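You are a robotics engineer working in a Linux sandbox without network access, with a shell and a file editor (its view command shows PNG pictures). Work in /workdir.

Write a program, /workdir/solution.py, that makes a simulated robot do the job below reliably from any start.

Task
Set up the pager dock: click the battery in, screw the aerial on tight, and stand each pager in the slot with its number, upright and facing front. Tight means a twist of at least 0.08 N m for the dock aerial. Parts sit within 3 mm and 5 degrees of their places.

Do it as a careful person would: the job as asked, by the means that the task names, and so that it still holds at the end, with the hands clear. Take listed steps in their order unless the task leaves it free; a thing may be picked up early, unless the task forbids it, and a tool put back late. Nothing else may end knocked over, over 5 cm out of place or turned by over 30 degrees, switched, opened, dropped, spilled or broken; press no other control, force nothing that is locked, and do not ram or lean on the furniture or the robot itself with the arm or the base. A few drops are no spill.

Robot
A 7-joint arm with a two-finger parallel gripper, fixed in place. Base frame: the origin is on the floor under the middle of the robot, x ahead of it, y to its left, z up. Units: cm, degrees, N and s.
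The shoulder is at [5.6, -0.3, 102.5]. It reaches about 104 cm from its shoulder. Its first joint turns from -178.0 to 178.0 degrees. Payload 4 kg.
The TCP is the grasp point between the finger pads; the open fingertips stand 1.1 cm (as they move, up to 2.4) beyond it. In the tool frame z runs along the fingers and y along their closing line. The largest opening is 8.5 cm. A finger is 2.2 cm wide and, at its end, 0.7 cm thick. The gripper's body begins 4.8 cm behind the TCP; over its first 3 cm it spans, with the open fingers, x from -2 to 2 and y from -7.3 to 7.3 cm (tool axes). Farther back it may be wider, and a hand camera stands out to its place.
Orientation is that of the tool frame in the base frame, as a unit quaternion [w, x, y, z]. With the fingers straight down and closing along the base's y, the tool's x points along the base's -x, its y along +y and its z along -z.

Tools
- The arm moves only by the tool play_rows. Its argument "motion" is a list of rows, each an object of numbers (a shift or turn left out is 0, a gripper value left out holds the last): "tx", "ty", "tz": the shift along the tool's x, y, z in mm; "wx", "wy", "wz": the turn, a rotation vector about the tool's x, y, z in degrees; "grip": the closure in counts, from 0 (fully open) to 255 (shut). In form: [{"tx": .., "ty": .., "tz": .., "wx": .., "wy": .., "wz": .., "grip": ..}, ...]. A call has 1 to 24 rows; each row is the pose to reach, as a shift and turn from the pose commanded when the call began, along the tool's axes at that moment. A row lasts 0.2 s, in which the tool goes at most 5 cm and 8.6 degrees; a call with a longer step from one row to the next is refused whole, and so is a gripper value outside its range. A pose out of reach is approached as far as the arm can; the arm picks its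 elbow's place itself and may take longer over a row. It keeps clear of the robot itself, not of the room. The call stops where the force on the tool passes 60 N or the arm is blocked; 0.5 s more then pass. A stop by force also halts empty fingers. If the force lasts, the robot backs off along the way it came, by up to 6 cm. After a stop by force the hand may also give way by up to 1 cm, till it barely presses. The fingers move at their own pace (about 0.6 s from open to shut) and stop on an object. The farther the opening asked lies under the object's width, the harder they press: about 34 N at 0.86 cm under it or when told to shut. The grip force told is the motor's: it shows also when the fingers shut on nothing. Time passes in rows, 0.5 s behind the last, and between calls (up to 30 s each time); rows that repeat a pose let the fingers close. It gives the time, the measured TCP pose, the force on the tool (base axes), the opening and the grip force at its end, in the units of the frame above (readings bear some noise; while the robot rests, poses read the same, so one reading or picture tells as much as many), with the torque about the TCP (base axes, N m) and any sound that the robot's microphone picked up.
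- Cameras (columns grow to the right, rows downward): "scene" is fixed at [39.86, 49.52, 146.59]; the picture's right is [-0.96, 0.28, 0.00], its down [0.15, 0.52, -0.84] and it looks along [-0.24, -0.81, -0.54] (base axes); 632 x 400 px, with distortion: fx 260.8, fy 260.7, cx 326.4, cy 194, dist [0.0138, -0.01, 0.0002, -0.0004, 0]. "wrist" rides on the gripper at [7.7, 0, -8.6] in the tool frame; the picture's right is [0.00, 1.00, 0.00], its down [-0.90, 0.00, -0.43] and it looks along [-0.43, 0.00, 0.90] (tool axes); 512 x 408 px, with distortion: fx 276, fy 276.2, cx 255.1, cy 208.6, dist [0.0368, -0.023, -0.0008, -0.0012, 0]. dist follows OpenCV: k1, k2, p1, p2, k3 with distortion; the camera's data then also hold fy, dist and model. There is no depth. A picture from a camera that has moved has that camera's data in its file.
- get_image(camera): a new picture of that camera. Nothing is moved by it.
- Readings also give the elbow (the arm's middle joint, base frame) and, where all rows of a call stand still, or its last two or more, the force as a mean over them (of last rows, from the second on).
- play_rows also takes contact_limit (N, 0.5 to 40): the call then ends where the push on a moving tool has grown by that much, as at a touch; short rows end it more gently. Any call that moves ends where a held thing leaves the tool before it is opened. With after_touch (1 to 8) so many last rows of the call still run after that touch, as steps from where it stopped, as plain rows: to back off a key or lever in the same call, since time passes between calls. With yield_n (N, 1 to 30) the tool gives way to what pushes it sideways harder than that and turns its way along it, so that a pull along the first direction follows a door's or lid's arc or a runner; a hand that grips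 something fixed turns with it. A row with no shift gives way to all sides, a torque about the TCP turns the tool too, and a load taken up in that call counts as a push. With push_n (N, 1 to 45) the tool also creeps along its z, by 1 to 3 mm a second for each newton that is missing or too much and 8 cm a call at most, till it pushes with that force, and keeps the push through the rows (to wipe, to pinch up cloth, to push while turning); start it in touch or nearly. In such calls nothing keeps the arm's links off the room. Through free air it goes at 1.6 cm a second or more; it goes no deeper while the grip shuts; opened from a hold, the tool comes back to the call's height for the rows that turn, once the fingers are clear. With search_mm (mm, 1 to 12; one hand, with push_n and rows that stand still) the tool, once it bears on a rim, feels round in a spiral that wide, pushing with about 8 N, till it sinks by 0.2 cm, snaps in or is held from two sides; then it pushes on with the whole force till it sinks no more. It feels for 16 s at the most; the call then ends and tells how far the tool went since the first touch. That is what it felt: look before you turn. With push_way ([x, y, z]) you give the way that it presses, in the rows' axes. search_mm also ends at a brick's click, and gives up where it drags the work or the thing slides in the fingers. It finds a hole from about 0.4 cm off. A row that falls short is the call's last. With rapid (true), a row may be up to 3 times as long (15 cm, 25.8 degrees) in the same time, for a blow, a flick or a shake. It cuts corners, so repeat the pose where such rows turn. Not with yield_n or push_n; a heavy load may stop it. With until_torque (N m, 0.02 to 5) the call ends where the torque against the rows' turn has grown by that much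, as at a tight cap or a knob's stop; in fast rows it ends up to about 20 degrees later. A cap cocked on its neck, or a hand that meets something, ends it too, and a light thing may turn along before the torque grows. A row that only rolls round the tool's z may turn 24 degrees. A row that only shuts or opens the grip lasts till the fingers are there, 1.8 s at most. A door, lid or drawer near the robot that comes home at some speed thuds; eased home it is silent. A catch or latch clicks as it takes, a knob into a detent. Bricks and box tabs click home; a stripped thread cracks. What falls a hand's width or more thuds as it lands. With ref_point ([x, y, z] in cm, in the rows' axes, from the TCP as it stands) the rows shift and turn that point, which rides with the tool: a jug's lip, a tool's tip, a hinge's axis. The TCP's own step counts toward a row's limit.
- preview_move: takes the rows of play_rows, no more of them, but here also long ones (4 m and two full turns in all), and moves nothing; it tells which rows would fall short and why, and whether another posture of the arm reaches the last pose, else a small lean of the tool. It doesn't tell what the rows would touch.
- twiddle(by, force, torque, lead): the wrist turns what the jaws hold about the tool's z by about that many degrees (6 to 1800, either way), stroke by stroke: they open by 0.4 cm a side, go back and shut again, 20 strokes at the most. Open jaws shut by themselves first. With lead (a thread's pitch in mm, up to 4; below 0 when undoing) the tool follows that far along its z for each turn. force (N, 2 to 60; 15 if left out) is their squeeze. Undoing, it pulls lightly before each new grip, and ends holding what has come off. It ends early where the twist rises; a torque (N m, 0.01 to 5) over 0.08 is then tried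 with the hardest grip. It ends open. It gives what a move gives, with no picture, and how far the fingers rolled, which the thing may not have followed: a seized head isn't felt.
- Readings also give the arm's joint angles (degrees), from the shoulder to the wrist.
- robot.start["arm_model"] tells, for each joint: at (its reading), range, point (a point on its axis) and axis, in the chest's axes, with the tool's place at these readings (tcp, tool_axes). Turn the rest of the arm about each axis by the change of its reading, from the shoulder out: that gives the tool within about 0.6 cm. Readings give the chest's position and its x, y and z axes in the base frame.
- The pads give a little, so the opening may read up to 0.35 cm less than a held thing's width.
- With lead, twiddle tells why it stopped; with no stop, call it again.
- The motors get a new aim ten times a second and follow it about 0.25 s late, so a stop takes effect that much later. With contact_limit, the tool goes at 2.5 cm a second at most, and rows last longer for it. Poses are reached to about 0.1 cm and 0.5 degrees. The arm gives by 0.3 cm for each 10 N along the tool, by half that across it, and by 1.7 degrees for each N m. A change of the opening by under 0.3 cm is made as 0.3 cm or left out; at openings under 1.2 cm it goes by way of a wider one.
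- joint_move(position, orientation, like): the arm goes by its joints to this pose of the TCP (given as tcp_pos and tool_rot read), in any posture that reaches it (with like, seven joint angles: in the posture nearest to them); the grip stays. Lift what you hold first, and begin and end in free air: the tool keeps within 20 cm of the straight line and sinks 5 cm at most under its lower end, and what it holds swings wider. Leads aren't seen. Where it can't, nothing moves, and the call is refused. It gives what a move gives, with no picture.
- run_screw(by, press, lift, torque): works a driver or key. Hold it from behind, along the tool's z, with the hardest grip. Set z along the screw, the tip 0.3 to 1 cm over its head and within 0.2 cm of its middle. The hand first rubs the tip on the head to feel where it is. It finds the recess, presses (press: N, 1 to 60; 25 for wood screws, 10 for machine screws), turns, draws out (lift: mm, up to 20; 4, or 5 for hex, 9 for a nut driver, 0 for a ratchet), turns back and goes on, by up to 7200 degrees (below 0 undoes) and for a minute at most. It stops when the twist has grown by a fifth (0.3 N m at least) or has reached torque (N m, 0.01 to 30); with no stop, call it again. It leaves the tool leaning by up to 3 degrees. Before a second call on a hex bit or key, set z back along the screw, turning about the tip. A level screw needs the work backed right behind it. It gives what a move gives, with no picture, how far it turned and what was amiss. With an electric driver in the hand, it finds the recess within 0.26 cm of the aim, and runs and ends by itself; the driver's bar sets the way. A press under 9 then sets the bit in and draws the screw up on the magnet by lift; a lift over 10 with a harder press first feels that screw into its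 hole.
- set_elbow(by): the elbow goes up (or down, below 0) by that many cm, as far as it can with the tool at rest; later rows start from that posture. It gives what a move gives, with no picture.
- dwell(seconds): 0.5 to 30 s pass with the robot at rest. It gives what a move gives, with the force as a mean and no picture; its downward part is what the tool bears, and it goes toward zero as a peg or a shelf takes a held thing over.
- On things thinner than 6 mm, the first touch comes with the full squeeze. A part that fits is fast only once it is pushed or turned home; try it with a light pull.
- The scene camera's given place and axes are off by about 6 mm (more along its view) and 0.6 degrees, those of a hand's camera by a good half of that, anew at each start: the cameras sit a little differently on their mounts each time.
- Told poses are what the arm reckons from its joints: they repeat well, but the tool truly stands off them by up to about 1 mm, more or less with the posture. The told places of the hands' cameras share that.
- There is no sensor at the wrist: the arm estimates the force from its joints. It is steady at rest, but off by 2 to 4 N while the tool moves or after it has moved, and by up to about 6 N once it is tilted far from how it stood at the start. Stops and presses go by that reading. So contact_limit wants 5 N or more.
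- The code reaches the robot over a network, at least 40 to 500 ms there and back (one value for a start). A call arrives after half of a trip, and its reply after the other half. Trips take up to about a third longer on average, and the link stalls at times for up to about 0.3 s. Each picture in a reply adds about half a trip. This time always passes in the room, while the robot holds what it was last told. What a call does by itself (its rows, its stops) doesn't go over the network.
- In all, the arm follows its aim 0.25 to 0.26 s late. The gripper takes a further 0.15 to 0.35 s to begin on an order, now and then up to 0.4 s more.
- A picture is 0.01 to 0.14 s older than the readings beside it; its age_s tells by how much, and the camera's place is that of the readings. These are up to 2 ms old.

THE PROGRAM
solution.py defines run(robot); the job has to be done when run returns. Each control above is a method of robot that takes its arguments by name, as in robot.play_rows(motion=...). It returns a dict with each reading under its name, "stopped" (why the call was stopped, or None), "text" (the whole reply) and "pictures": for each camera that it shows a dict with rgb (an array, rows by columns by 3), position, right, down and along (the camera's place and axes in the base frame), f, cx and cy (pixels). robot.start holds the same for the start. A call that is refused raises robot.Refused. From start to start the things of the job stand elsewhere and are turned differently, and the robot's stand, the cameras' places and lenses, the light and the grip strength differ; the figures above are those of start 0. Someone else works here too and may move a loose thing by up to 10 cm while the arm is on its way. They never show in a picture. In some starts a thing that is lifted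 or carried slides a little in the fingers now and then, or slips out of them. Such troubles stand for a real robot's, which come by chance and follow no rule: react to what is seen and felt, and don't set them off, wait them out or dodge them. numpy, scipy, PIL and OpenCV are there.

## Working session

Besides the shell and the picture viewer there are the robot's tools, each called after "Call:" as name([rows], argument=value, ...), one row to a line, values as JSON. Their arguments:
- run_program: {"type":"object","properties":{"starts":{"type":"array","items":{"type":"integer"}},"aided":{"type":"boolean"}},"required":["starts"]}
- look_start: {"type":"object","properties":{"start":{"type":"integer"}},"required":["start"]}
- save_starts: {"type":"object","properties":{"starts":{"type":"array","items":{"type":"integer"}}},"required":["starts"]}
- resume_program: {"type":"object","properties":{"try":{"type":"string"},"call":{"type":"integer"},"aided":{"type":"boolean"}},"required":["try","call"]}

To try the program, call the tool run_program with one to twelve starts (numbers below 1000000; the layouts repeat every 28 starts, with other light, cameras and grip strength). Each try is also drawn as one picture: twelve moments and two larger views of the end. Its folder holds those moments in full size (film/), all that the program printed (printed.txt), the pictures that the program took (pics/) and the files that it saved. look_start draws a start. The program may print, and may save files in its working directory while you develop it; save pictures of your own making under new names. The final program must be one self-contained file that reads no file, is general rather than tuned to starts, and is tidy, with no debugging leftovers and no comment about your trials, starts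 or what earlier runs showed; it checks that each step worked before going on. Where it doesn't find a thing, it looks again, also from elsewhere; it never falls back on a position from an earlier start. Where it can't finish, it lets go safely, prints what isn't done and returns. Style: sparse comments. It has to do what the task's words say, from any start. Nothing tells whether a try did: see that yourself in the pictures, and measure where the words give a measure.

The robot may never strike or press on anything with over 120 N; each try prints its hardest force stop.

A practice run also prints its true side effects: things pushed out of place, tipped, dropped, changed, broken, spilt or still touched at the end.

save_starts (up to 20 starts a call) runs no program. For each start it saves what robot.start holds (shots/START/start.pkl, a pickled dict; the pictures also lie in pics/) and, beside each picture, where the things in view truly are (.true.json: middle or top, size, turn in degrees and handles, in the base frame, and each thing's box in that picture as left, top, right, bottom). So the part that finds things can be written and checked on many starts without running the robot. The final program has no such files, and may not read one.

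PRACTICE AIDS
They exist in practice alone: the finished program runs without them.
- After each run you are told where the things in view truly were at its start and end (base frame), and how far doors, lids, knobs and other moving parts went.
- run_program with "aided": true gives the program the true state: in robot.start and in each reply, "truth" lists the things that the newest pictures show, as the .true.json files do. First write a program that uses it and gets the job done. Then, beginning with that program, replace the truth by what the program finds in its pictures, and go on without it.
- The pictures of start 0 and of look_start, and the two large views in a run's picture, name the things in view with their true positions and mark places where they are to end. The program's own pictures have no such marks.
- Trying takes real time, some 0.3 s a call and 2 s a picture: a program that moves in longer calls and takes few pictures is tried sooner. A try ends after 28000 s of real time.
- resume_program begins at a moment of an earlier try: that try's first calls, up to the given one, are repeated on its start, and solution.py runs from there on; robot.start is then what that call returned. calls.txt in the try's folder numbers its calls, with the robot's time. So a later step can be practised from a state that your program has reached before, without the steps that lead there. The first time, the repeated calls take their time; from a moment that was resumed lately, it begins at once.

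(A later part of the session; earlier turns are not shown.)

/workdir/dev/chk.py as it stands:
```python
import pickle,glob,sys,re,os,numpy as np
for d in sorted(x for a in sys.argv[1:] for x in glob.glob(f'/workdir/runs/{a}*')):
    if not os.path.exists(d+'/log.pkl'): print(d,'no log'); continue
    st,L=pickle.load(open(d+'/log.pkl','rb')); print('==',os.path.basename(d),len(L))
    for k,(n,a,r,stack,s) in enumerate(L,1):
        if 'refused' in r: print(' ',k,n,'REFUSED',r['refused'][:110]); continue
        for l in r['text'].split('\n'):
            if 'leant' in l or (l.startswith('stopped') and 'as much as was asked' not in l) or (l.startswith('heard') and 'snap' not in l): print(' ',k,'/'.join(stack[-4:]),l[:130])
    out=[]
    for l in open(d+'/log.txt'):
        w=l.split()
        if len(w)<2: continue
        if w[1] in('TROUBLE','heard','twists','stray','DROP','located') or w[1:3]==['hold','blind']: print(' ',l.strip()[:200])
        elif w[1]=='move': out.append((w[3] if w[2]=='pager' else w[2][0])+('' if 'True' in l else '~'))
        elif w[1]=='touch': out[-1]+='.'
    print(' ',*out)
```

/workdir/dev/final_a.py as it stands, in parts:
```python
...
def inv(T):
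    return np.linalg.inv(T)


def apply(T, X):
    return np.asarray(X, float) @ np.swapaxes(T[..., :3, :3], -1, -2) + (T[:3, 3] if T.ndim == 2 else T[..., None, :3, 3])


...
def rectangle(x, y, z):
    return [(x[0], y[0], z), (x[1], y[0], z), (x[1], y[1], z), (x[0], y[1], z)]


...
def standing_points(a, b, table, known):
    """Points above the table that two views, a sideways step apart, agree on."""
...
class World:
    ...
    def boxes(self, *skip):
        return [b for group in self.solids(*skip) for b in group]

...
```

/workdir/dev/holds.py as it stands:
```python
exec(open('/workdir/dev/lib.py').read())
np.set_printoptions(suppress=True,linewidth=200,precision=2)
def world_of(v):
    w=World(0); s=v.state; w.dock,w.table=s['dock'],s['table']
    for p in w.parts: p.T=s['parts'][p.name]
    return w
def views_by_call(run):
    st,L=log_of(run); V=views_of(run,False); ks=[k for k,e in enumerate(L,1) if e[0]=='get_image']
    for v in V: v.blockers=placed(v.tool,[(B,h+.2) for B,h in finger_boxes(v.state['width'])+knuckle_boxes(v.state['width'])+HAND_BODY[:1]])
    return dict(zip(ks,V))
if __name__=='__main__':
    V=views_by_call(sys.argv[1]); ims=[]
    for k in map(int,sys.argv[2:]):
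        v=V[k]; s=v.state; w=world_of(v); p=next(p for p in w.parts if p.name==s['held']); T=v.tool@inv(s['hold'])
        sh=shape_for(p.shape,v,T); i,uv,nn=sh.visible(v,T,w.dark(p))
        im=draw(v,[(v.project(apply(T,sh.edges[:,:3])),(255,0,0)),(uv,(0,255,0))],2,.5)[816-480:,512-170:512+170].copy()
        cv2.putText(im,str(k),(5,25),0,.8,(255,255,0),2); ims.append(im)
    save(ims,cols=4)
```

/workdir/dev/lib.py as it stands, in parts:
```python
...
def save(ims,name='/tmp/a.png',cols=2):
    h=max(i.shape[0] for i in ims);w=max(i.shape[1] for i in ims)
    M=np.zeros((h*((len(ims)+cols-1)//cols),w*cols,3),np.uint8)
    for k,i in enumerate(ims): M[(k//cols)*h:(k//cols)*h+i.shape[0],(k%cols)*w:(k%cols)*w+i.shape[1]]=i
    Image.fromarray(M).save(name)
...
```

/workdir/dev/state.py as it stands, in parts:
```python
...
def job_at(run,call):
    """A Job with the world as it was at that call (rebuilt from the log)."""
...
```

Call:
run_program(starts=[100,101,102,103,104,105,106,107,108,109,110,111], aided=false)

```text
start 100: the program ran to its end; ended at 1040 s after 568 calls; force stops 0; side effects: none; picture: runs/023_start100/film.png
truly, at the start (base frame, cm): number six pager middle [56.9, -10.2, 91.6], turned -156.0 degrees; number three pager middle [44.8, -14.1, 91.6], turned -121.0 degrees; number eight pager middle [40.7, -20.6, 91.6], turned -131.0 degrees; number one pager middle [35.4, -24.8, 91.6], turned -136.0 degrees; number four pager middle [29.1, -30.1, 91.6], turned -134.0 degrees; number seven pager middle [23.9, -38.2, 91.6], turned -138.0 degrees; number two pager middle [54.0, -22.3, 91.6], turned -135.0 degrees; number five pager middle [33.5, -44.9, 91.6], turned -140.0 degrees; dock battery middle [39.5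, -52.3, 92.0], turned 141.0 degrees; dock aerial middle [64.4, -15.2, 94.4], turned -144.0 degrees
truly, at the end (base frame, cm): number six pager middle [43.5, -35.8, 97.7], turned -135.0 degrees; number three pager middle [44.8, -14.1, 91.6], turned -121.0 degrees; number eight pager middle [48.3, -40.7, 97.7], turned -135.0 degrees; number one pager middle [46.2, -28.4, 97.7], turned -135.0 degrees; number four pager middle [29.1, -30.1, 91.6], turned -134.0 degrees; number seven pager middle [45.9, -38.2, 97.7], turned -135.0 degrees; number two pager middle [54.0, -22.3, 91.6], turned -135.0 degrees; number five pager middle [41.1, -33.5, 97.7], turned -135.0 degrees; dock battery middle [56.6, -39.6, 94.2], turned -135.0 degrees; dock aerial middle [50.7, -45.7, 97.0], turned 171.0 degrees; pager dock middle [49.2, -36.4, 93.1], turned -135.0 degrees; lid middle [65.4, -30.0, 111.9], turned -135.0 degrees; water bottle middle [65.4, -30.0, 101.5], turned -135.0 degrees; rubber stamp middle [62.9, -44.5, 94.8], turned -135.0 degrees; lid middle [73.3, -22.4, 102.5], turned -135.0 degrees; takeaway cup middle [73.2, -22.3, 96.5], turned -135.0 degrees
truly, parts that move: power slider slides from 0 (shut) to 12 (open) mm: 12 at the start, 12 to 12 on the way, 12 at the end; print key slides from 0 (shut) to 2 (open) mm: -0 at the start, -0 to -0 on the way, -0 at the end; microwave door turns from 0 (shut) to 100 (open) degrees: 0 at the start, 0 to 0 on the way, 0 at the end
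Trouble: no room for the hand at the place for the pager 4.
Trouble: the pager 8 isn't in the fingers.
Trouble: the pager 8 isn't where it was.
Trouble: the pager 8 isn't in the fingers.
Trouble: the pager 8 isn't in the fingers.
Trouble: no room for the hand at the place for the pager 3.
Trouble: no room for the hand at the place for the pager 2.
Trouble: no way to the place for the pager 5.
Trouble: no room for the hand at the place for the pager 4.
Trouble: no room for the hand at the place for the pager 3.
Trouble: no room for the hand at the place for the pager 2.
Not done: pager 2, pager 3, pager 4.
cpu 82

start 101: the program ran to its end; ended at 1039 s after 523 calls; force stops 0; side effects: none; picture: runs/023_start101/film.png
truly, at the start (base frame, cm): number six pager middle [53.8, -14.5, 91.6], turned -120.0 degrees; number three pager middle [43.3, -21.4, 91.6], turned -141.0 degrees; number eight pager middle [40.6, -28.2, 91.6], turned -132.0 degrees; number one pager middle [34.5, -31.9, 91.6], turned -138.0 degrees; number four pager middle [29.7, -36.4, 91.6], turned -137.0 degrees; number seven pager middle [23.8, -44.1, 91.6], turned -135.0 degrees; number two pager middle [53.7, -29.1, 91.6], turned -136.0 degrees; number five pager middle [38.9, -52.8, 91.6], turned -129.0 degrees; dock battery middle [43.9, -60.9, 92.0], turned -155.0 degrees; dock aerial middle [61.2, -22.8, 94.4], turned -132.0 degrees; pager dock middle [49.2, -43.5, 93.1], turned -135.0 degrees
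truly, at the end (base frame, cm): number six pager middle [43.6, -42.9, 97.7], turned -135.0 degrees; number three pager middle [51.0, -40.2, 97.7], turned -135.0 degrees; number eight pager middle [48.4, -47.7, 97.7], turned -135.0 degrees; number one pager middle [46.2, -35.4, 97.7], turned -135.0 degrees; number four pager middle [53.4, -42.6, 97.7], turned -135.0 degrees; number seven pager middle [46.0, -45.3, 97.7], turned -135.0 degrees; number two pager middle [48.6, -37.8, 97.7], turned -135.0 degrees; number five pager middle [41.1, -40.5, 97.7], turned -135.0 degrees; dock battery middle [56.6, -46.6, 94.2], turned -135.0 degrees; dock aerial middle [50.7, -52.8, 97.0], turned -124.0 degrees; lid middle [65.4, -37.1, 111.9], turned -135.0 degrees; pager dock middle [49.2, -43.5, 93.1], turned -135.0 degrees; water bottle middle [65.4, -37.1, 101.5], turned -135.0 degrees; lid middle [73.3, -29.4, 102.5], turned -135.0 degrees; rubber stamp middle [62.9, -51.6, 94.8], turned -135.0 degrees; takeaway cup middle [73.2, -29.3, 96.5], turned -135.0 degrees
truly, parts that move: microwave door turns from 0 (shut) to 100 (open) degrees: 0 at the start, 0 to 0 on the way, 0 at the end; power slider slides from 0 (shut) to 12 (open) mm: 12 at the start, 12 to 12 on the way, 12 at the end; print key slides from 0 (shut) to 2 (open) mm: -0 at the start, -0 to -0 on the way, -0 at the end; paper lid turns from 0 (shut) to 100 (open) degrees: -0 at the start, -0 to -0 on the way, -0 at the end; kitchen scale tare button slides from 0 (shut) to 2 (open) mm: -0 at the start, -0 to -0 on the way, -0 at the end; right bench cupboard door turns from 0 (shut) to 108 (open) degrees: 0 at the start, 0 to 0 on the way, 0 at the end
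Trouble: the arm stopped in row 6: the held thing left the tool.
Trouble: the aerial isn't where it was.
Trouble: the pager 7 isn't in the fingers.
The dock is set up.
cpu 59

start 102: the program ran to its end; ended at 860 s after 438 calls; force stops 0; side effects: none; picture: runs/023_start102/film.png
truly, at the start (base frame, cm): number six pager middle [53.8, -11.3, 91.6], turned -132.0 degrees; number three pager middle [48.3, -17.0, 91.6], turned -126.0 degrees; number eight pager middle [44.4, -25.3, 91.6], turned -133.0 degrees; number one pager middle [37.6, -28.4, 91.6], turned -131.0 degrees; number four pager middle [32.0, -33.7, 91.6], turned -116.0 degrees; number seven pager middle [26.8, -40.5, 91.6], turned -139.0 degrees; number two pager middle [60.7, -26.8, 91.6], turned -117.0 degrees; number five pager middle [39.6, -47.0, 91.6], turned -130.0 degrees; dock battery middle [43.9, -55.9, 92.0], turned -103.0 degrees; dock aerial middle [62.2, -18.8, 91.8], turned 12.0 degrees
truly, at the end (base frame, cm): number six pager middle [46.9, -39.4, 97.7], turned -136.0 degrees; number three pager middle [54.5, -36.7, 97.7], turned -135.0 degrees; number eight pager middle [51.8, -44.2, 97.7], turned -136.0 degrees; number one pager middle [49.7, -31.8, 97.7], turned -135.0 degrees; number four pager middle [56.9, -39.1, 97.7], turned -136.0 degrees; number seven pager middle [49.4, -41.8, 97.7], turned -136.0 degrees; number two pager middle [52.1, -34.3, 97.7], turned -135.0 degrees; number five pager middle [44.6, -36.9, 97.7], turned -136.0 degrees; dock battery middle [60.0, -43.2, 94.2], turned -136.0 degrees; dock aerial middle [54.0, -49.3, 97.0], turned -175.0 degrees; pager dock middle [52.6, -39.9, 93.1], turned -136.0 degrees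; lid middle [68.9, -33.6, 111.9], turned -135.0 degrees; water bottle middle [68.9, -33.6, 101.5], turned -135.0 degrees; rubber stamp middle [66.5, -48.1, 94.8], turned -135.0 degrees; lid middle [76.8, -25.9, 102.5], turned -135.0 degrees; takeaway cup middle [76.7, -25.8, 96.5], turned -135.0 degrees
truly, parts that move: microwave door turns from 0 (shut) to 100 (open) degrees: 0 at the start, 0 to 0 on the way, 0 at the end; power slider slides from 0 (shut) to 12 (open) mm: 12 at the start, 12 to 12 on the way, 12 at the end; print key slides from 0 (shut) to 2 (open) mm: -0 at the start, -0 to -0 on the way, -0 at the end; paper lid turns from 0 (shut) to 100 (open) degrees: -0 at the start, -0 to -0 on the way, -0 at the end
The dock is set up.
cpu 45

start 103: the program ran to its end; ended at 844 s after 429 calls; force stops 0; side effects: none; picture: runs/023_start103/film.png
truly, at the start (base frame, cm): number six pager middle [41.8, -45.8, 91.6], turned 158.0 degrees; number three pager middle [32.2, -43.0, 91.6], turned -177.0 degrees; number eight pager middle [23.1, -41.8, 91.6], turned 172.0 degrees; number one pager middle [16.1, -42.3, 91.6], turned -177.0 degrees; number four pager middle [9.0, -43.3, 91.6], turned -173.0 degrees; number seven pager middle [1.5, -41.7, 91.6], turned -174.0 degrees; number two pager middle [32.4, -57.5, 91.6], turned -177.0 degrees; number five pager middle [-0.5, -56.3, 91.6], turned 167.0 degrees; dock battery middle [1.9, -70.1, 92.0], turned 175.0 degrees; dock aerial middle [43.5, -57.5, 94.4], turned -165.0 degrees; pager dock middle [19.0, -60.5, 93.1], turned -180.0 degrees; lid middle [35.0, -67.5, 111.9], turned 180.0 degrees; water bottle middle [35.0, -67.5, 101.5], turned -180.0 degrees
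truly, at the end (base frame, cm): number six pager middle [15.4, -56.0, 97.7], turned 180.0 degrees; number three pager middle [22.6, -59.5, 97.7], turned 180.0 degrees; number eight pager middle [15.4, -62.8, 97.7], turned 180.0 degrees; number one pager middle [22.6, -52.6, 97.7], turned 179.0 degrees; number four pager middle [22.6, -62.9, 97.7], turned 180.0 degrees; number seven pager middle [15.3, -59.4, 97.7], turned 179.0 degrees; number two pager middle [22.6, -56.1, 97.7], turned 179.0 degrees; number five pager middle [15.4, -52.6, 97.7], turned 180.0 degrees; dock battery middle [21.9, -67.9, 94.2], turned 180.0 degrees; dock aerial middle [13.4, -68.1, 97.0], turned 165.0 degrees; pager dock middle [19.0, -60.4, 93.1], turned 180.0 degrees; lid middle [35.0, -67.5, 111.9], turned 180.0 degrees; water bottle middle [35.0, -67.5, 101.5], turned -180.0 degrees; rubber stamp middle [23.0, -76.0, 94.8], turned -180.0 degrees; lid middle [46.0, -67.6, 102.5], turned -180.0 degrees; power slider middle [9.0, -90.8, 102.6], slid to 1.2 (shut 0.0, open 1.2)
truly, parts that move: microwave door turns from 0 (shut) to 100 (open) degrees: 0 at the start, 0 to 0 on the way, 0 at the end; power slider slides from 0 (shut) to 12 (open) mm: 12 at the start, 12 to 12 on the way, 12 at the end; print key slides from 0 (shut) to 2 (open) mm: -0 at the start, -0 to -0 on the way, -0 at the end; paper lid turns from 0 (shut) to 100 (open) degrees: -0 at the start, -0 to -0 on the way, -0 at the end
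Trouble: the arm stopped in row 6: the held thing left the tool.
The dock is set up.
cpu 37

start 104: the program ran to its end; ended at 975 s after 498 calls; force stops 0; side effects: none; picture: runs/023_start104/film.png
truly, at the start (base frame, cm): number six pager middle [57.2, -7.8, 91.6], turned -161.0 degrees; number three pager middle [46.1, -13.4, 91.6], turned -133.0 degrees; number eight pager middle [39.5, -19.8, 91.6], turned -132.0 degrees; number one pager middle [34.8, -26.0, 91.6], turned -135.0 degrees; number four pager middle [27.7, -29.5, 91.6], turned -135.0 degrees; number seven pager middle [21.7, -35.8, 91.6], turned -125.0 degrees; number two pager middle [57.1, -23.8, 91.6], turned -147.0 degrees; number five pager middle [39.7, -51.0, 91.6], turned -113.0 degrees; dock battery middle [56.1, -54.8, 92.0], turned 42.0 degrees; dock aerial middle [62.2, -16.3, 94.4], turned -153.0 degrees; lid middle [65.4, -30.0, 111.9], turned -135.0 degrees; lid middle [73.3, -22.4, 102.5], turned -135.0 degrees; water bottle middle [65.4, -30.0, 101.5], turned -135.0 degrees
truly, at the end (base frame, cm): number six pager middle [43.5, -35.9, 97.7], turned -135.0 degrees; number three pager middle [51.0, -33.2, 97.7], turned -135.0 degrees; number eight pager middle [48.3, -40.6, 97.7], turned -135.0 degrees; number one pager middle [46.2, -28.3, 97.7], turned -135.0 degrees; number four pager middle [53.4, -35.6, 97.7], turned -135.0 degrees; number seven pager middle [45.9, -38.3, 97.7], turned -135.0 degrees; number two pager middle [48.6, -30.8, 97.7], turned -135.0 degrees; number five pager middle [41.1, -33.4, 97.7], turned -135.0 degrees; dock battery middle [56.5, -39.6, 94.2], turned -135.0 degrees; dock aerial middle [50.7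, -45.7, 97.0], turned 162.0 degrees; pager dock middle [49.1, -36.4, 93.1], turned -135.0 degrees; lid middle [65.4, -30.0, 111.9], turned -135.0 degrees; water bottle middle [65.4, -30.0, 101.5], turned -135.0 degrees; rubber stamp middle [62.9, -44.5, 94.8], turned -135.0 degrees; lid middle [73.3, -22.4, 102.5], turned -135.0 degrees; power slider middle [63.5, -64.9, 102.6], slid to 1.2 (shut 0.0, open 1.2)
truly, parts that move: power slider slides from 0 (shut) to 12 (open) mm: 12 at the start, 12 to 12 on the way, 12 at the end; print key slides from 0 (shut) to 2 (open) mm: -0 at the start, -0 to -0 on the way, -0 at the end; microwave door turns from 0 (shut) to 100 (open) degrees: 0 at the start, 0 to 0 on the way, 0 at the end; paper lid turns from 0 (shut) to 100 (open) degrees: -0 at the start, -0 to -0 on the way, -0 at the end; right bench cupboard door turns from 0 (shut) to 108 (open) degrees: 0 at the start, 0 to 0 on the way, 0 at the end
Trouble: the pager 4 isn't where it was.
Trouble: the arm stopped in row 4: the held thing left the tool.
The dock is set up.
cpu 50

start 105: the program ran to its end; ended at 825 s after 446 calls; force stops 0; side effects: none; picture: runs/023_start105/film.png
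truly, at the start (base frame, cm): number six pager middle [58.6, -13.0, 91.6], turned -143.0 degrees; number three pager middle [53.2, -21.0, 91.6], turned -163.0 degrees; number eight pager middle [47.5, -27.1, 91.6], turned -135.0 degrees; number one pager middle [41.3, -32.3, 91.6], turned -144.0 degrees; number four pager middle [35.6, -37.8, 91.6], turned -132.0 degrees; number seven pager middle [30.3, -44.6, 91.6], turned -114.0 degrees; number two pager middle [62.6, -30.0, 91.6], turned -145.0 degrees; number five pager middle [38.9, -52.9, 91.6], turned -141.0 degrees; dock battery middle [49.8, -57.2, 92.0], turned -148.0 degrees; dock aerial middle [69.2, -23.1, 94.4], turned -114.0 degrees
truly, at the end (base frame, cm): number six pager middle [50.4, -42.8, 97.7], turned -136.0 degrees; number three pager middle [58.0, -40.1, 97.7], turned -135.0 degrees; number eight pager middle [55.2, -47.6, 97.7], turned -136.0 degrees; number one pager middle [53.3, -35.3, 97.7], turned -136.0 degrees; number four pager middle [60.4, -42.6, 97.7], turned -135.0 degrees; number seven pager middle [52.9, -45.2, 97.7], turned -136.0 degrees; number two pager middle [55.6, -37.7, 97.7], turned -136.0 degrees; number five pager middle [48.1, -40.3, 97.7], turned -136.0 degrees; dock battery middle [63.5, -46.6, 94.2], turned -135.0 degrees; dock aerial middle [57.6, -52.7, 97.0], turned -156.0 degrees; pager dock middle [56.1, -43.4, 93.1], turned -136.0 degrees; lid middle [72.5, -37.1, 111.9], turned -135.0 degrees; water bottle middle [72.5, -37.1, 101.5], turned -135.0 degrees; rubber stamp middle [70.0, -51.6, 94.8], turned -135.0 degrees; lid middle [80.4, -29.4, 102.5], turned -135.0 degrees; takeaway cup middle [80.3, -29.3, 96.5], turned -135.0 degrees
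truly, parts that move: microwave door turns from 0 (shut) to 100 (open) degrees: 0 at the start, 0 to 0 on the way, 0 at the end; power slider slides from 0 (shut) to 12 (open) mm: 12 at the start, 12 to 12 on the way, 12 at the end; print key slides from 0 (shut) to 2 (open) mm: -0 at the start, -0 to -0 on the way, -0 at the end
Trouble: the aerial isn't where it was.
The dock is set up.
cpu 38

start 106: the program ran to its end; ended at 922 s after 489 calls; force stops 0; side effects: none; picture: runs/023_start106/film.png
truly, at the start (base frame, cm): number six pager middle [51.6, -47.5, 91.6], turned -163.0 degrees; number three pager middle [36.5, -42.3, 91.6], turned -178.0 degrees; number eight pager middle [27.8, -41.7, 91.6], turned -173.0 degrees; number one pager middle [21.0, -42.6, 91.6], turned 178.0 degrees; number four pager middle [14.2, -41.0, 91.6], turned -178.0 degrees; number seven pager middle [6.3, -42.4, 91.6], turned -169.0 degrees; number two pager middle [37.5, -55.7, 91.6], turned -175.0 degrees; number five pager middle [6.6, -54.5, 91.6], turned 151.0 degrees; dock battery middle [10.5, -76.1, 92.0], turned 175.0 degrees; dock aerial middle [44.4, -48.1, 94.4], turned -179.0 degrees; microwave door middle [-25.4, -65.8, 99.1], turned to 0.0 degrees (shut 0.0, open 100.0); pager dock middle [24.0, -60.5, 93.1], turned 180.0 degrees
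truly, at the end (base frame, cm): number six pager middle [20.4, -56.1, 97.7], turned 180.0 degrees; number three pager middle [27.5, -59.5, 97.7], turned 180.0 degrees; number eight pager middle [20.4, -62.9, 97.7], turned 180.0 degrees; number one pager middle [27.6, -52.7, 97.7], turned 180.0 degrees; number four pager middle [27.6, -62.9, 97.7], turned 180.0 degrees; number seven pager middle [20.3, -59.4, 97.7], turned 180.0 degrees; number two pager middle [27.6, -56.1, 97.7], turned 180.0 degrees; number five pager middle [20.4, -52.6, 97.7], turned 180.0 degrees; dock battery middle [26.9, -68.0, 94.2], turned 180.0 degrees; dock aerial middle [18.4, -68.1, 97.0], turned 151.0 degrees; lid middle [40.0, -67.5, 111.9], turned 180.0 degrees; pager dock middle [23.9, -60.5, 93.1], turned 180.0 degrees; water bottle middle [40.0, -67.5, 101.5], turned 180.0 degrees; rubber stamp middle [28.0, -76.0, 94.8], turned 180.0 degrees; lid middle [51.0, -67.7, 102.5], turned 180.0 degrees; takeaway cup middle [51.0, -67.5, 96.5], turned 180.0 degrees
truly, parts that move: microwave door turns from 0 (shut) to 100 (open) degrees: 0 at the start, 0 to 0 on the way, 0 at the end; power slider slides from 0 (shut) to 12 (open) mm: 12 at the start, 12 to 12 on the way, 12 at the end; print key slides from 0 (shut) to 2 (open) mm: -0 at the start, -0 to -0 on the way, -0 at the end; paper lid turns from 0 (shut) to 100 (open) degrees: -0 at the start, -0 to -0 on the way, -0 at the end; ink pad lid turns from 0 (shut) to 180 (open) degrees: 180 at the start, 180 to 180 on the way, 180 at the end
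Trouble: the pager 4 isn't where it was.
Trouble: no way to the pager 8.
The dock is set up.
cpu 49

start 107: the program ran to its end; ended at 952 s after 454 calls; force stops 0; side effects: none; picture: runs/023_start107/film.png
truly, at the start (base frame, cm): number six pager middle [64.5, -15.9, 91.6], turned -135.0 degrees; number three pager middle [46.9, -17.9, 91.6], turned -144.0 degrees; number eight pager middle [40.7, -27.6, 91.6], turned -148.0 degrees; number one pager middle [34.1, -32.6, 91.6], turned -138.0 degrees; number four pager middle [29.3, -38.3, 91.6], turned -129.0 degrees; number seven pager middle [22.2, -43.2, 91.6], turned -142.0 degrees; number two pager middle [57.1, -28.9, 91.6], turned -131.0 degrees; number five pager middle [34.9, -53.0, 91.6], turned -153.0 degrees; dock battery middle [52.7, -59.2, 92.0], turned -140.0 degrees; dock aerial middle [63.8, -26.3, 94.4], turned -108.0 degrees; pager dock middle [49.2, -43.5, 93.1], turned -135.0 degrees
truly, at the end (base frame, cm): number six pager middle [43.5, -42.9, 97.7], turned -135.0 degrees; number three pager middle [51.0, -40.2, 97.7], turned -135.0 degrees; number eight pager middle [48.3, -47.7, 97.7], turned -135.0 degrees; number one pager middle [46.2, -35.4, 97.7], turned -135.0 degrees; number four pager middle [53.4, -42.6, 97.7], turned -135.0 degrees; number seven pager middle [45.9, -45.3, 97.7], turned -135.0 degrees; number two pager middle [48.5, -37.8, 97.7], turned -135.0 degrees; number five pager middle [41.1, -40.4, 97.7], turned -135.0 degrees; dock battery middle [56.6, -46.6, 94.2], turned -136.0 degrees; dock aerial middle [50.7, -52.8, 97.0], turned -123.0 degrees; pager dock middle [49.1, -43.4, 93.1], turned -135.0 degrees; lid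 middle [65.4, -37.1, 111.9], turned -135.0 degrees; water bottle middle [65.4, -37.1, 101.5], turned -135.0 degrees; rubber stamp middle [62.9, -51.6, 94.8], turned -135.0 degrees; lid middle [73.3, -29.4, 102.5], turned -135.0 degrees; takeaway cup middle [73.2, -29.3, 96.5], turned -135.0 degrees
truly, parts that move: microwave door turns from 0 (shut) to 100 (open) degrees: 0 at the start, 0 to 0 on the way, 0 at the end; power slider slides from 0 (shut) to 12 (open) mm: 12 at the start, 12 to 12 on the way, 12 at the end; print key slides from 0 (shut) to 2 (open) mm: -0 at the start, -0 to -0 on the way, -0 at the end; ink pad lid turns from 0 (shut) to 180 (open) degrees: 180 at the start, 180 to 180 on the way, 180 at the end
The dock is set up.
cpu 43

start 108: the program ran to its end; ended at 1015 s after 500 calls; force stops 0; side effects: none; picture: runs/023_start108/film.png
truly, at the start (base frame, cm): number six pager middle [48.2, -13.8, 91.6], turned -125.0 degrees; number three pager middle [42.4, -18.1, 91.6], turned -133.0 degrees; number eight pager middle [37.4, -24.0, 91.6], turned -125.0 degrees; number one pager middle [30.6, -27.0, 91.6], turned -135.0 degrees; number four pager middle [24.7, -33.1, 91.6], turned -140.0 degrees; number seven pager middle [20.2, -39.7, 91.6], turned -140.0 degrees; number two pager middle [52.2, -26.1, 91.6], turned -136.0 degrees; number five pager middle [29.9, -48.2, 91.6], turned -147.0 degrees; dock battery middle [35.9, -57.2, 92.0], turned -154.0 degrees; dock aerial middle [57.8, -20.4, 91.8], turned 46.0 degrees; pager dock middle [45.6, -40.0, 93.1], turned -135.0 degrees
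truly, at the end (base frame, cm): number six pager middle [40.0, -39.4, 97.7], turned -135.0 degrees; number three pager middle [47.5, -36.7, 97.7], turned -135.0 degrees; number eight pager middle [44.8, -44.2, 97.7], turned -135.0 degrees; number one pager middle [42.7, -31.9, 97.7], turned -135.0 degrees; number four pager middle [49.9, -39.2, 97.7], turned -135.0 degrees; number seven pager middle [42.4, -41.8, 97.7], turned -135.0 degrees; number two pager middle [45.0, -34.3, 97.7], turned -135.0 degrees; number five pager middle [37.6, -37.0, 97.7], turned -135.0 degrees; dock battery middle [53.1, -43.1, 94.2], turned -135.0 degrees; dock aerial middle [47.2, -49.3, 97.0], turned 153.0 degrees; lid middle [61.9, -33.6, 111.9], turned -135.0 degrees; pager dock middle [45.6, -40.0, 93.1], turned -135.0 degrees; water bottle middle [61.9, -33.6, 101.5], turned -135.0 degrees; lid middle [69.8, -25.9, 102.5], turned -135.0 degrees; rubber stamp middle [59.4, -48.1, 94.8], turned -135.0 degrees; takeaway cup middle [69.6, -25.8, 96.5], turned -135.0 degrees
truly, parts that move: microwave door turns from 0 (shut) to 100 (open) degrees: 0 at the start, 0 to 0 on the way, 0 at the end; power slider slides from 0 (shut) to 12 (open) mm: 12 at the start, 12 to 12 on the way, 12 at the end; print key slides from 0 (shut) to 2 (open) mm: -0 at the start, -0 to -0 on the way, -0 at the end; paper lid turns from 0 (shut) to 100 (open) degrees: -0 at the start, -0 to -0 on the way, -0 at the end
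Trouble: the arm stopped in row 7: the held thing left the tool.
Trouble: the pager 3 isn't where it was.
The dock is set up.
cpu 54

start 109: the program ran to its end; ended at 909 s after 446 calls; force stops 0; side effects: none; picture: runs/023_start109/film.png
truly, at the start (base frame, cm): number six pager middle [53.8, -6.0, 91.6], turned -164.0 degrees; number three pager middle [42.4, -10.3, 91.6], turned -129.0 degrees; number eight pager middle [35.5, -16.8, 91.6], turned -136.0 degrees; number one pager middle [29.7, -20.9, 91.6], turned -134.0 degrees; number four pager middle [26.8, -27.8, 91.6], turned -139.0 degrees; number seven pager middle [19.2, -32.1, 91.6], turned -133.0 degrees; number two pager middle [53.5, -19.9, 91.6], turned -136.0 degrees; number five pager middle [27.6, -42.0, 91.6], turned -140.0 degrees; dock battery middle [38.5, -50.7, 92.0], turned -58.0 degrees; dock aerial middle [57.7, -16.5, 94.4], turned -117.0 degrees; lid middle [61.9, -26.5, 111.9], turned -135.0 degrees; lid middle [69.8, -18.8, 102.5], turned -135.0 degrees; water bottle middle [61.9, -26.5, 101.5], turned -135.0 degrees; takeaway cup middle [69.7, -18.7, 96.5], turned -135.0 degrees
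truly, at the end (base frame, cm): number six pager middle [40.0, -32.4, 97.7], turned -135.0 degrees; number three pager middle [47.5, -29.6, 97.7], turned -135.0 degrees; number eight pager middle [44.8, -37.1, 97.7], turned -135.0 degrees; number one pager middle [42.7, -24.8, 97.7], turned -135.0 degrees; number four pager middle [49.9, -32.1, 97.7], turned -135.0 degrees; number seven pager middle [42.4, -34.7, 97.7], turned -135.0 degrees; number two pager middle [45.1, -27.3, 97.7], turned -135.0 degrees; number five pager middle [37.6, -30.0, 97.7], turned -135.0 degrees; dock battery middle [53.1, -36.1, 94.2], turned -135.0 degrees; dock aerial middle [47.2, -42.2, 97.0], turned 169.0 degrees; pager dock middle [45.6, -32.9, 93.1], turned -135.0 degrees; lid middle [61.9, -26.5, 111.9], turned -135.0 degrees; water bottle middle [61.9, -26.5, 101.5], turned -135.0 degrees; rubber stamp middle [59.4, -41.0, 94.8], turned -135.0 degrees; lid middle [69.8, -18.8, 102.5], turned -135.0 degrees; power slider middle [60.0, -61.4, 102.6], slid to 1.2 (shut 0.0, open 1.2)
truly, parts that move: power slider slides from 0 (shut) to 12 (open) mm: 12 at the start, 12 to 12 on the way, 12 at the end; print key slides from 0 (shut) to 2 (open) mm: -0 at the start, -0 to -0 on the way, -0 at the end; microwave door turns from 0 (shut) to 100 (open) degrees: 0 at the start, 0 to 0 on the way, 0 at the end
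The dock is set up.
cpu 49

start 110: the program ran to its end; ended at 881 s after 440 calls; force stops 0; side effects: none; picture: runs/023_start110/film.png
truly, at the start (base frame, cm): number six pager middle [59.1, -9.1, 91.6], turned -124.0 degrees; number three pager middle [52.2, -12.9, 91.6], turned -132.0 degrees; number eight pager middle [49.1, -20.1, 91.6], turned -141.0 degrees; number one pager middle [39.6, -24.8, 91.6], turned -138.0 degrees; number four pager middle [36.5, -30.7, 91.6], turned -136.0 degrees; number seven pager middle [31.2, -35.0, 91.6], turned -143.0 degrees; number two pager middle [63.7, -24.7, 91.6], turned -139.0 degrees; number five pager middle [40.0, -45.9, 91.6], turned -120.0 degrees; dock battery middle [48.1, -53.3, 92.0], turned -120.0 degrees; dock aerial middle [67.2, -15.3, 91.8], turned 39.0 degrees
truly, at the end (base frame, cm): number six pager middle [50.5, -35.9, 97.7], turned -135.0 degrees; number three pager middle [58.1, -33.2, 97.7], turned -135.0 degrees; number eight pager middle [55.3, -40.7, 97.7], turned -135.0 degrees; number one pager middle [53.3, -28.4, 97.7], turned -135.0 degrees; number four pager middle [60.5, -35.6, 97.7], turned -135.0 degrees; number seven pager middle [52.9, -38.3, 97.7], turned -135.0 degrees; number two pager middle [55.7, -30.7, 97.7], turned -135.0 degrees; number five pager middle [48.1, -33.5, 97.7], turned -135.0 degrees; dock battery middle [63.6, -39.6, 94.2], turned -135.0 degrees; dock aerial middle [57.7, -45.7, 97.0], turned 155.0 degrees; pager dock middle [56.2, -36.4, 93.1], turned -135.0 degrees; lid middle [72.5, -30.0, 111.9], turned -135.0 degrees; water bottle middle [72.5, -30.0, 101.5], turned -135.0 degrees; rubber stamp middle [70.0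, -44.5, 94.8], turned -135.0 degrees; lid middle [80.4, -22.4, 102.5], turned -135.0 degrees; takeaway cup middle [80.3, -22.3, 96.5], turned -135.0 degrees
truly, parts that move: power slider slides from 0 (shut) to 12 (open) mm: 12 at the start, 12 to 12 on the way, 12 at the end; print key slides from 0 (shut) to 2 (open) mm: -0 at the start, -0 to -0 on the way, -0 at the end; microwave door turns from 0 (shut) to 100 (open) degrees: 0 at the start, 0 to 0 on the way, 0 at the end
The dock is set up.
cpu 46

start 111: the program ran to its end; ended at 906 s after 412 calls; force stops 0; side effects: none; picture: runs/023_start111/film.png
truly, at the start (base frame, cm): number six pager middle [50.7, -15.6, 91.6], turned -142.0 degrees; number three pager middle [45.6, -20.1, 91.6], turned -132.0 degrees; number eight pager middle [39.3, -26.7, 91.6], turned -127.0 degrees; number one pager middle [34.4, -32.6, 91.6], turned -143.0 degrees; number four pager middle [28.9, -38.5, 91.6], turned -137.0 degrees; number seven pager middle [21.7, -44.1, 91.6], turned -125.0 degrees; number two pager middle [57.8, -30.7, 91.6], turned -134.0 degrees; number five pager middle [37.5, -55.3, 91.6], turned -154.0 degrees; dock battery middle [43.3, -62.9, 92.0], turned -117.0 degrees; dock aerial middle [61.9, -21.4, 94.4], turned -143.0 degrees; lid middle [65.4, -37.1, 111.9], turned -135.0 degrees; water bottle middle [65.4, -37.1, 101.5], turned -135.0 degrees; pager dock middle [49.2, -43.5, 93.1], turned -135.0 degrees
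truly, at the end (base frame, cm): number six pager middle [43.5, -42.9, 97.7], turned -135.0 degrees; number three pager middle [51.0, -40.2, 97.7], turned -135.0 degrees; number eight pager middle [48.3, -47.7, 97.7], turned -135.0 degrees; number one pager middle [46.2, -35.4, 97.7], turned -135.0 degrees; number four pager middle [53.4, -42.7, 97.7], turned -135.0 degrees; number seven pager middle [45.8, -45.3, 97.7], turned -135.0 degrees; number two pager middle [48.6, -37.8, 97.7], turned -135.0 degrees; number five pager middle [41.1, -40.5, 97.7], turned -135.0 degrees; dock battery middle [56.5, -46.7, 94.2], turned -135.0 degrees; dock aerial middle [50.6, -52.8, 97.0], turned -157.0 degrees; lid middle [65.4, -37.1, 111.9], turned -135.0 degrees; pager dock middle [49.1, -43.4, 93.1], turned -135.0 degrees; water bottle middle [65.4, -37.1, 101.5], turned -135.0 degrees; lid middle [73.3, -29.4, 102.5], turned -135.0 degrees; rubber stamp middle [62.9, -51.6, 94.8], turned -135.0 degrees; takeaway cup middle [73.2, -29.3, 96.5], turned -135.0 degrees
truly, parts that move: power slider slides from 0 (shut) to 12 (open) mm: 12 at the start, 12 to 12 on the way, 12 at the end; print key slides from 0 (shut) to 2 (open) mm: -0 at the start, -0 to -0 on the way, -0 at the end; microwave door turns from 0 (shut) to 100 (open) degrees: 0 at the start, 0 to 0 on the way, 0 at the end; paper lid turns from 0 (shut) to 100 (open) degrees: -0 at the start, -0 to -0 on the way, -0 at the end; right bench cupboard door turns from 0 (shut) to 108 (open) degrees: 0 at the start, 0 to 0 on the way, 0 at the end
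The dock is set up.
cpu 35
```

```bash
cd /workdir; ulimit -v 2800000; for s in 100 101 102 103 104 105 106 107 108 109 110 111; do timeout 100 python dev/chk.py 023_start$s | grep -v "joint_move REFUSED" | cut -c1-150; done; cat dev/state.py dev/hv.py
```

```text
== 023_start100 568
  207 fetch/pick/rise/glide stopped in row 4: the held thing left the tool; the commanded pose is now the measured one
  287 fetch/pick/rise/glide stopped in row 4: the held thing left the tool; the commanded pose is now the measured one
  311 work/place/withdraw/grip stopped in row 1: the held thing left the tool; the commanded pose is now the measured one
  191 twists [ 0.01 -0.11 -0.08 -0.12 -0.12 -0.12 -0.11 -0.12 -0.1  -0.17 -0.13 -0.15 -0.08 -0.1  -0.12  0.05  0.28  0.25]
  196 TROUBLE no room for the hand at the place for the pager 4
  207 TROUBLE the pager 8 isn't in the fingers
  238 TROUBLE the pager 8 isn't where it was
  287 TROUBLE the pager 8 isn't in the fingers
  310 TROUBLE the pager 8 isn't in the fingers
  361 TROUBLE no room for the hand at the place for the pager 3
  385 TROUBLE no room for the hand at the place for the pager 2
  495 TROUBLE no way to the place for the pager 5
  562 TROUBLE no room for the hand at the place for the pager 4
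  563 TROUBLE no room for the hand at the place for the pager 3
  564 TROUBLE no room for the hand at the place for the pager 2
  b. a. 8~ 8~ 8~ 8 8 8. 7. 6~ 6. 1~ 1. 5~ 5~ 5.
== 023_start101 523
  67 <genexpr>/by_rows/follow/glide stopped in row 6: the held thing left the tool; the commanded pose is now the measured one
  334 fetch/pick/rise/glide stopped in row 4: the held thing left the tool; the commanded pose is now the measured one
  67 TROUBLE the arm stopped in row 6: the held thing left the tool
  80 stray aerial [[0.58, 0.95], [0.34, 0.74], [0.51, 0.04], [-0.87, 0.14], [0.49, 0.04], [-0.85, 0.12]]
  102 TROUBLE the aerial isn't where it was
  248 twists [ 0.02 -0.09  0.01 -0.08 -0.03 -0.03  0.04 -0.03 -0.1   0.02  0.05  0.07 -0.    0.08  0.05  0.1   0.4   0.36]
  334 TROUBLE the pager 7 isn't in the fingers
  b. a a~ a a. 4. 8~ 8. 3. 7 7. 2~ 2. 6~ 6. 1~ 1. 5~ 5.
== 023_start102 438
  228 twists [ 0.17  0.19  0.09  0.18  0.22  0.12 -0.02  0.26  0.14  0.25  0.09  0.16  0.06  0.22  0.18  0.13  0.28  0.37]
  b. a~ a~ a. 4. 8. 3. 7. 2~ 2. 6. 1. 5~ 5.
== 023_start103 429
  267 <genexpr>/by_rows/follow/glide stopped in row 6: the held thing left the tool; the commanded pose is now the measured one
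  190 twists [-0.01  0.04  0.03  0.02  0.05  0.08 -0.03 -0.13 -0.07  0.04  0.05 -0.02 -0.09  0.01 -0.13  0.11  0.21  0.19]
  267 TROUBLE the arm stopped in row 6: the held thing left the tool
  b. a. 4. 8. 3. 7 7. 2~ 2. 6. 1. 5~ 5.
== 023_start104 498
  309 <genexpr>/by_rows/follow/glide stopped in row 4: the held thing left the tool; the commanded pose is now the measured one
  223 twists [-0.02 -0.02 -0.04 -0.07 -0.14 -0.06 -0.09 -0.06 -0.02 -0.05 -0.04 -0.1  -0.1  -0.11 -0.06 -0.07  0.01  0.13  0.1 ]
  233 TROUBLE the pager 4 isn't where it was
  309 TROUBLE the arm stopped in row 4: the held thing left the tool
  b~ b. a. 4 4. 8. 3 3. 7. 2~ 2. 6. 1~ 1. 5~ 5.
== 023_start105 446
  70 TROUBLE the aerial isn't where it was
  215 twists [0.15 0.23 0.19 0.17 0.2  0.17 0.17 0.18 0.05 0.16 0.15 0.15 0.14 0.18 0.21 0.28 0.46 0.48]
  b. a a. 4. 8. 3. 7. 2~ 2. 6~ 6. 1. 5~ 5.
== 023_start106 489
  189 twists [0.08 0.13 0.09 0.05 0.06 0.07 0.05 0.1  0.01 0.   0.1  0.04 0.11 0.1  0.04 0.06 0.26 0.31]
  198 TROUBLE the pager 4 isn't where it was
  274 TROUBLE no way to the pager 8
  b. a. 4 4~ 4. 8 8. 3. 7. 2~ 2. 6~ 6. 1. 5~ 5.
== 023_start107 454
  192 twists [-0.2  -0.16 -0.24 -0.13 -0.25 -0.17 -0.11 -0.07 -0.12 -0.21 -0.18 -0.17 -0.14 -0.15 -0.04 -0.04 -0.02  0.01]
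  b. a. 4. 8. 3. 7. 2~ 2. 6~ 6. 1~ 1. 5~ 5.
== 023_start108 500
  277 <genexpr>/by_rows/follow/glide heard: thud
  277 <genexpr>/by_rows/follow/glide stopped in row 7: the held thing left the tool; the commanded pose is now the measured one
  222 twists [-0.09 -0.01  0.02 -0.14 -0.03 -0.12 -0.05 -0.02  0.04  0.01  0.01 -0.09 -0.03  0.04  0.03  0.06  0.22  0.26]
  277 TROUBLE the arm stopped in row 7: the held thing left the tool
  293 TROUBLE the pager 3 isn't where it was
  b. a~ a~ a. 4. 8. 3 3 3. 7. 2~ 2. 6~ 6. 1~ 1. 5~ 5.
== 023_start109 446
  190 twists [-0.03 -0.07  0.01 -0.1  -0.02 -0.02 -0.02 -0.05 -0.02 -0.06  0.01 -0.03 -0.04  0.02 -0.05  0.01  0.24  0.21]
  b. a. 4. 8. 3. 7~ 7. 2~ 2. 6~ 6. 1~ 1. 5~ 5.
== 023_start110 440
  223 twists [-0.03 -0.01  0.04 -0.04  0.05  0.04  0.05  0.05 -0.01  0.04  0.03  0.03  0.08  0.03  0.04  0.04  0.22  0.2 ]
  b. a~ a~ a. 4. 8. 3. 7. 2~ 2. 6~ 6. 1. 5~ 5.
== 023_start111 412
  192 twists [-0.01 -0.11  0.01 -0.03  0.   -0.05 -0.02  0.07 -0.01 -0.04 -0.03 -0.03  0.    0.05 -0.05  0.08  0.3   0.26]
  b. a. 4. 8. 3. 7. 2~ 2. 6. 1~ 1. 5~ 5.
exec(open('/workdir/dev/holds.py').read().split("if __name__")[0])
def job_at(run,call):
    """A Job with the world as it was at that call (rebuilt from the log)."""
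    st,L=log_of(run); V=views_by_call(run)
    class R:
        start=st; Refused=Exception
    j=Job(R); sw=[v for v in V.values() if 'sweep' in v.stack]; s0=next(v.state for v in V.values() if 'survey' not in v.stack)
    for v in sw: v.cam=v.told@s0['mount']
    def put(s):
        j.world.dock,j.world.table,j.arm.mount=s['dock'],s['table'],s['mount']
        for p in j.world.parts: p.T=s['parts'][p.name]
    put(s0); j.map_room(list(zip(sw[::2],sw[1::2])))
    s=V[max(k for k in V if k<=call)].state; put(s)
    j.arm.note(next(e[2] for e in L[:call][::-1] if 'tcp_pos' in e[2]))
    if s['held']: j.held=next(p for p in j.world.parts if p.name==s['held']); j.hold=s['hold']
    return j,V,L
exec(open('/workdir/dev/holds.py').read().split("if __name__")[0])
V=views_by_call(sys.argv[1]); ims=[]
for k in map(int,sys.argv[2:]):
    v=V[k]; s=v.state; w=world_of(v); it=[]
    if s['held']:
        p=next(p for p in w.parts if p.name==s['held']); T=v.tool@inv(s['hold']); sh=shape_for(p.shape,v,T); it=[(sh.visible(v,T,w.dark(p))[1],(0,255,0))]
        n=next((x for x in v.truth if p.name.split()[-1] in x or (p.number and x==f"number {list(NUM)[p.number-1]} pager")),None)
        print(k,np.round(T[:3,3],2),n and {a:b for a,b in v.truth[n].items() if a in('centre','yaw','tilt')})
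    im=draw(v,it,1,.6); cv2.putText(im,str(k),(5,25),0,.8,(255,255,0),2); ims.append(im)
save(ims,cols=3)
```

View /workdir/runs/023_start100/film.png

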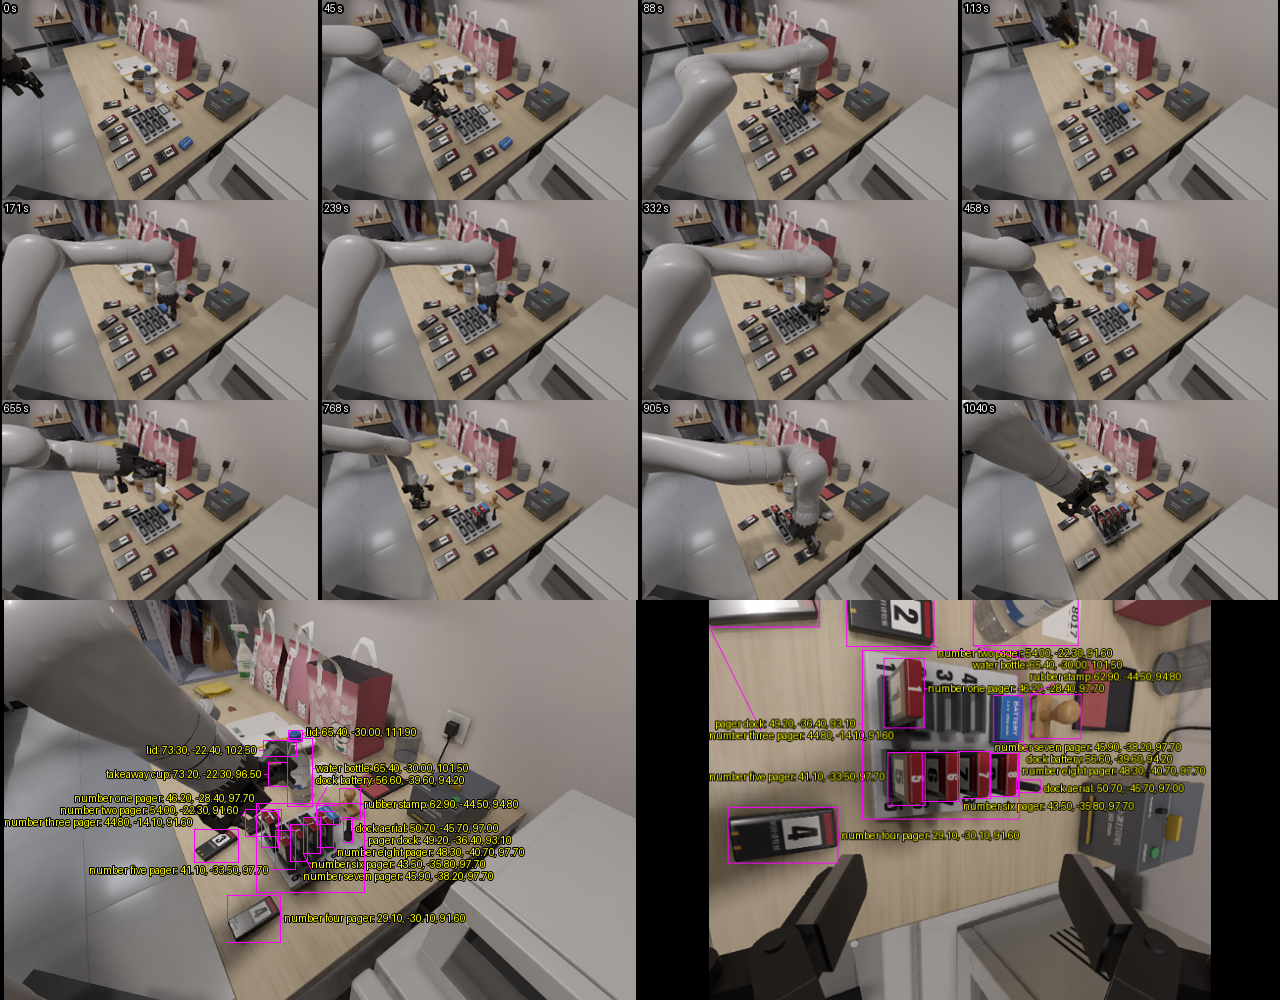

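```bash
cd /workdir; ulimit -v 2800000; cat dev/holds.py | head -40; cat > /tmp/m.py <<'EOF'
import os; os.environ['UPTO']='60'
exec(open('/workdir/dev/state.py').read())
run=sys.argv[1]
j,V,L=job_at(run,50); w=j.world
sw=[v for v in V.values() if 'sweep' in v.stack]
H=(w.clutter==0).sum(2)
print([k for k,v in V.items() if 'sweep' in v.stack])
pts=[standing_points(a,b,w.table,w.boxes()) for a,b in zip(sw[::2],sw[1::2])]
for i,P in enumerate(pts):
    Q=apply(inv(w.dock),P); m=(abs(Q[:,0])<10)&(abs(Q[:,1])<11); print(i,len(P),m.sum(),np.round(Q[m][::max(1,m.sum()//8)],1).tolist())
xs=np.arange(-34,30,.1); ys=np.arange(28,-26,-.1)
X=apply(w.dock,np.stack([*np.meshgrid(xs,ys),np.zeros((len(ys),len(xs)))],-1).reshape(-1,3)); c=np.round(X-w.corner).astype(int)
h=H[c[:,0],c[:,1]].reshape(len(ys),len(xs)); im=cv2.applyColorMap(np.uint8(np.clip(h*7,0,255)),cv2.COLORMAP_JET)[...,::-1].copy()
cv2.rectangle(im,(250,180),(430,380),(255,255,255),1)
from PIL import Image
ims=[cv2.resize(im,(512,408))]+[v.rgb for v in sw[::2]]
while len(ims)%3: ims.append(np.zeros_like(ims[0]))
Image.fromarray(np.vstack([np.hstack(ims[i:i+3]) for i in range(0,len(ims),3)])).save('/tmp/a.png')
EOF
timeout 300 python /tmp/m.py 023_start100
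```

```text
exec(open('/workdir/dev/lib.py').read())
np.set_printoptions(suppress=True,linewidth=200,precision=2)
def world_of(v):
    w=World(0); s=v.state; w.dock,w.table=s['dock'],s['table']
    for p in w.parts: p.T=s['parts'][p.name]
    return w
def views_by_call(run):
    st,L=log_of(run); V=views_of(run,False); ks=[k for k,e in enumerate(L,1) if e[0]=='get_image']
    for v in V: v.blockers=placed(v.tool,[(B,h+.2) for B,h in finger_boxes(v.state['width'])+knuckle_boxes(v.state['width'])+HAND_BODY[:1]])
    return dict(zip(ks,V))
if __name__=='__main__':
    V=views_by_call(sys.argv[1]); ims=[]
    for k in map(int,sys.argv[2:]):
        v=V[k]; s=v.state; w=world_of(v); p=next(p for p in w.parts if p.name==s['held']); T=v.tool@inv(s['hold'])
        sh=shape_for(p.shape,v,T); i,uv,nn=sh.visible(v,T,w.dark(p))
        im=draw(v,[(v.project(apply(T,sh.edges[:,:3])),(255,0,0)),(uv,(0,255,0))],2,.5)[816-480:,512-170:512+170].copy()
        cv2.putText(im,str(k),(5,25),0,.8,(255,255,0),2); ims.append(im)
    save(ims,cols=4)
[6, 8, 11, 13, 16, 18, 21, 23]
0 4757 0 []
1 2947 18 [[-6.0, -2.7, 29.4], [-5.9, -2.7, 29.4], [-6.0, -2.8, 29.4], [-5.9, -2.8, 29.4], [-6.3, -2.8, 29.3], [-6.1, -2.8, 29.4], [-6.0, -2.8, 29.3], [9.9, -2.3, 2.0], [9.9, -2.6, 2.2]]
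2 10305 0 []
3 2412 0 []
```

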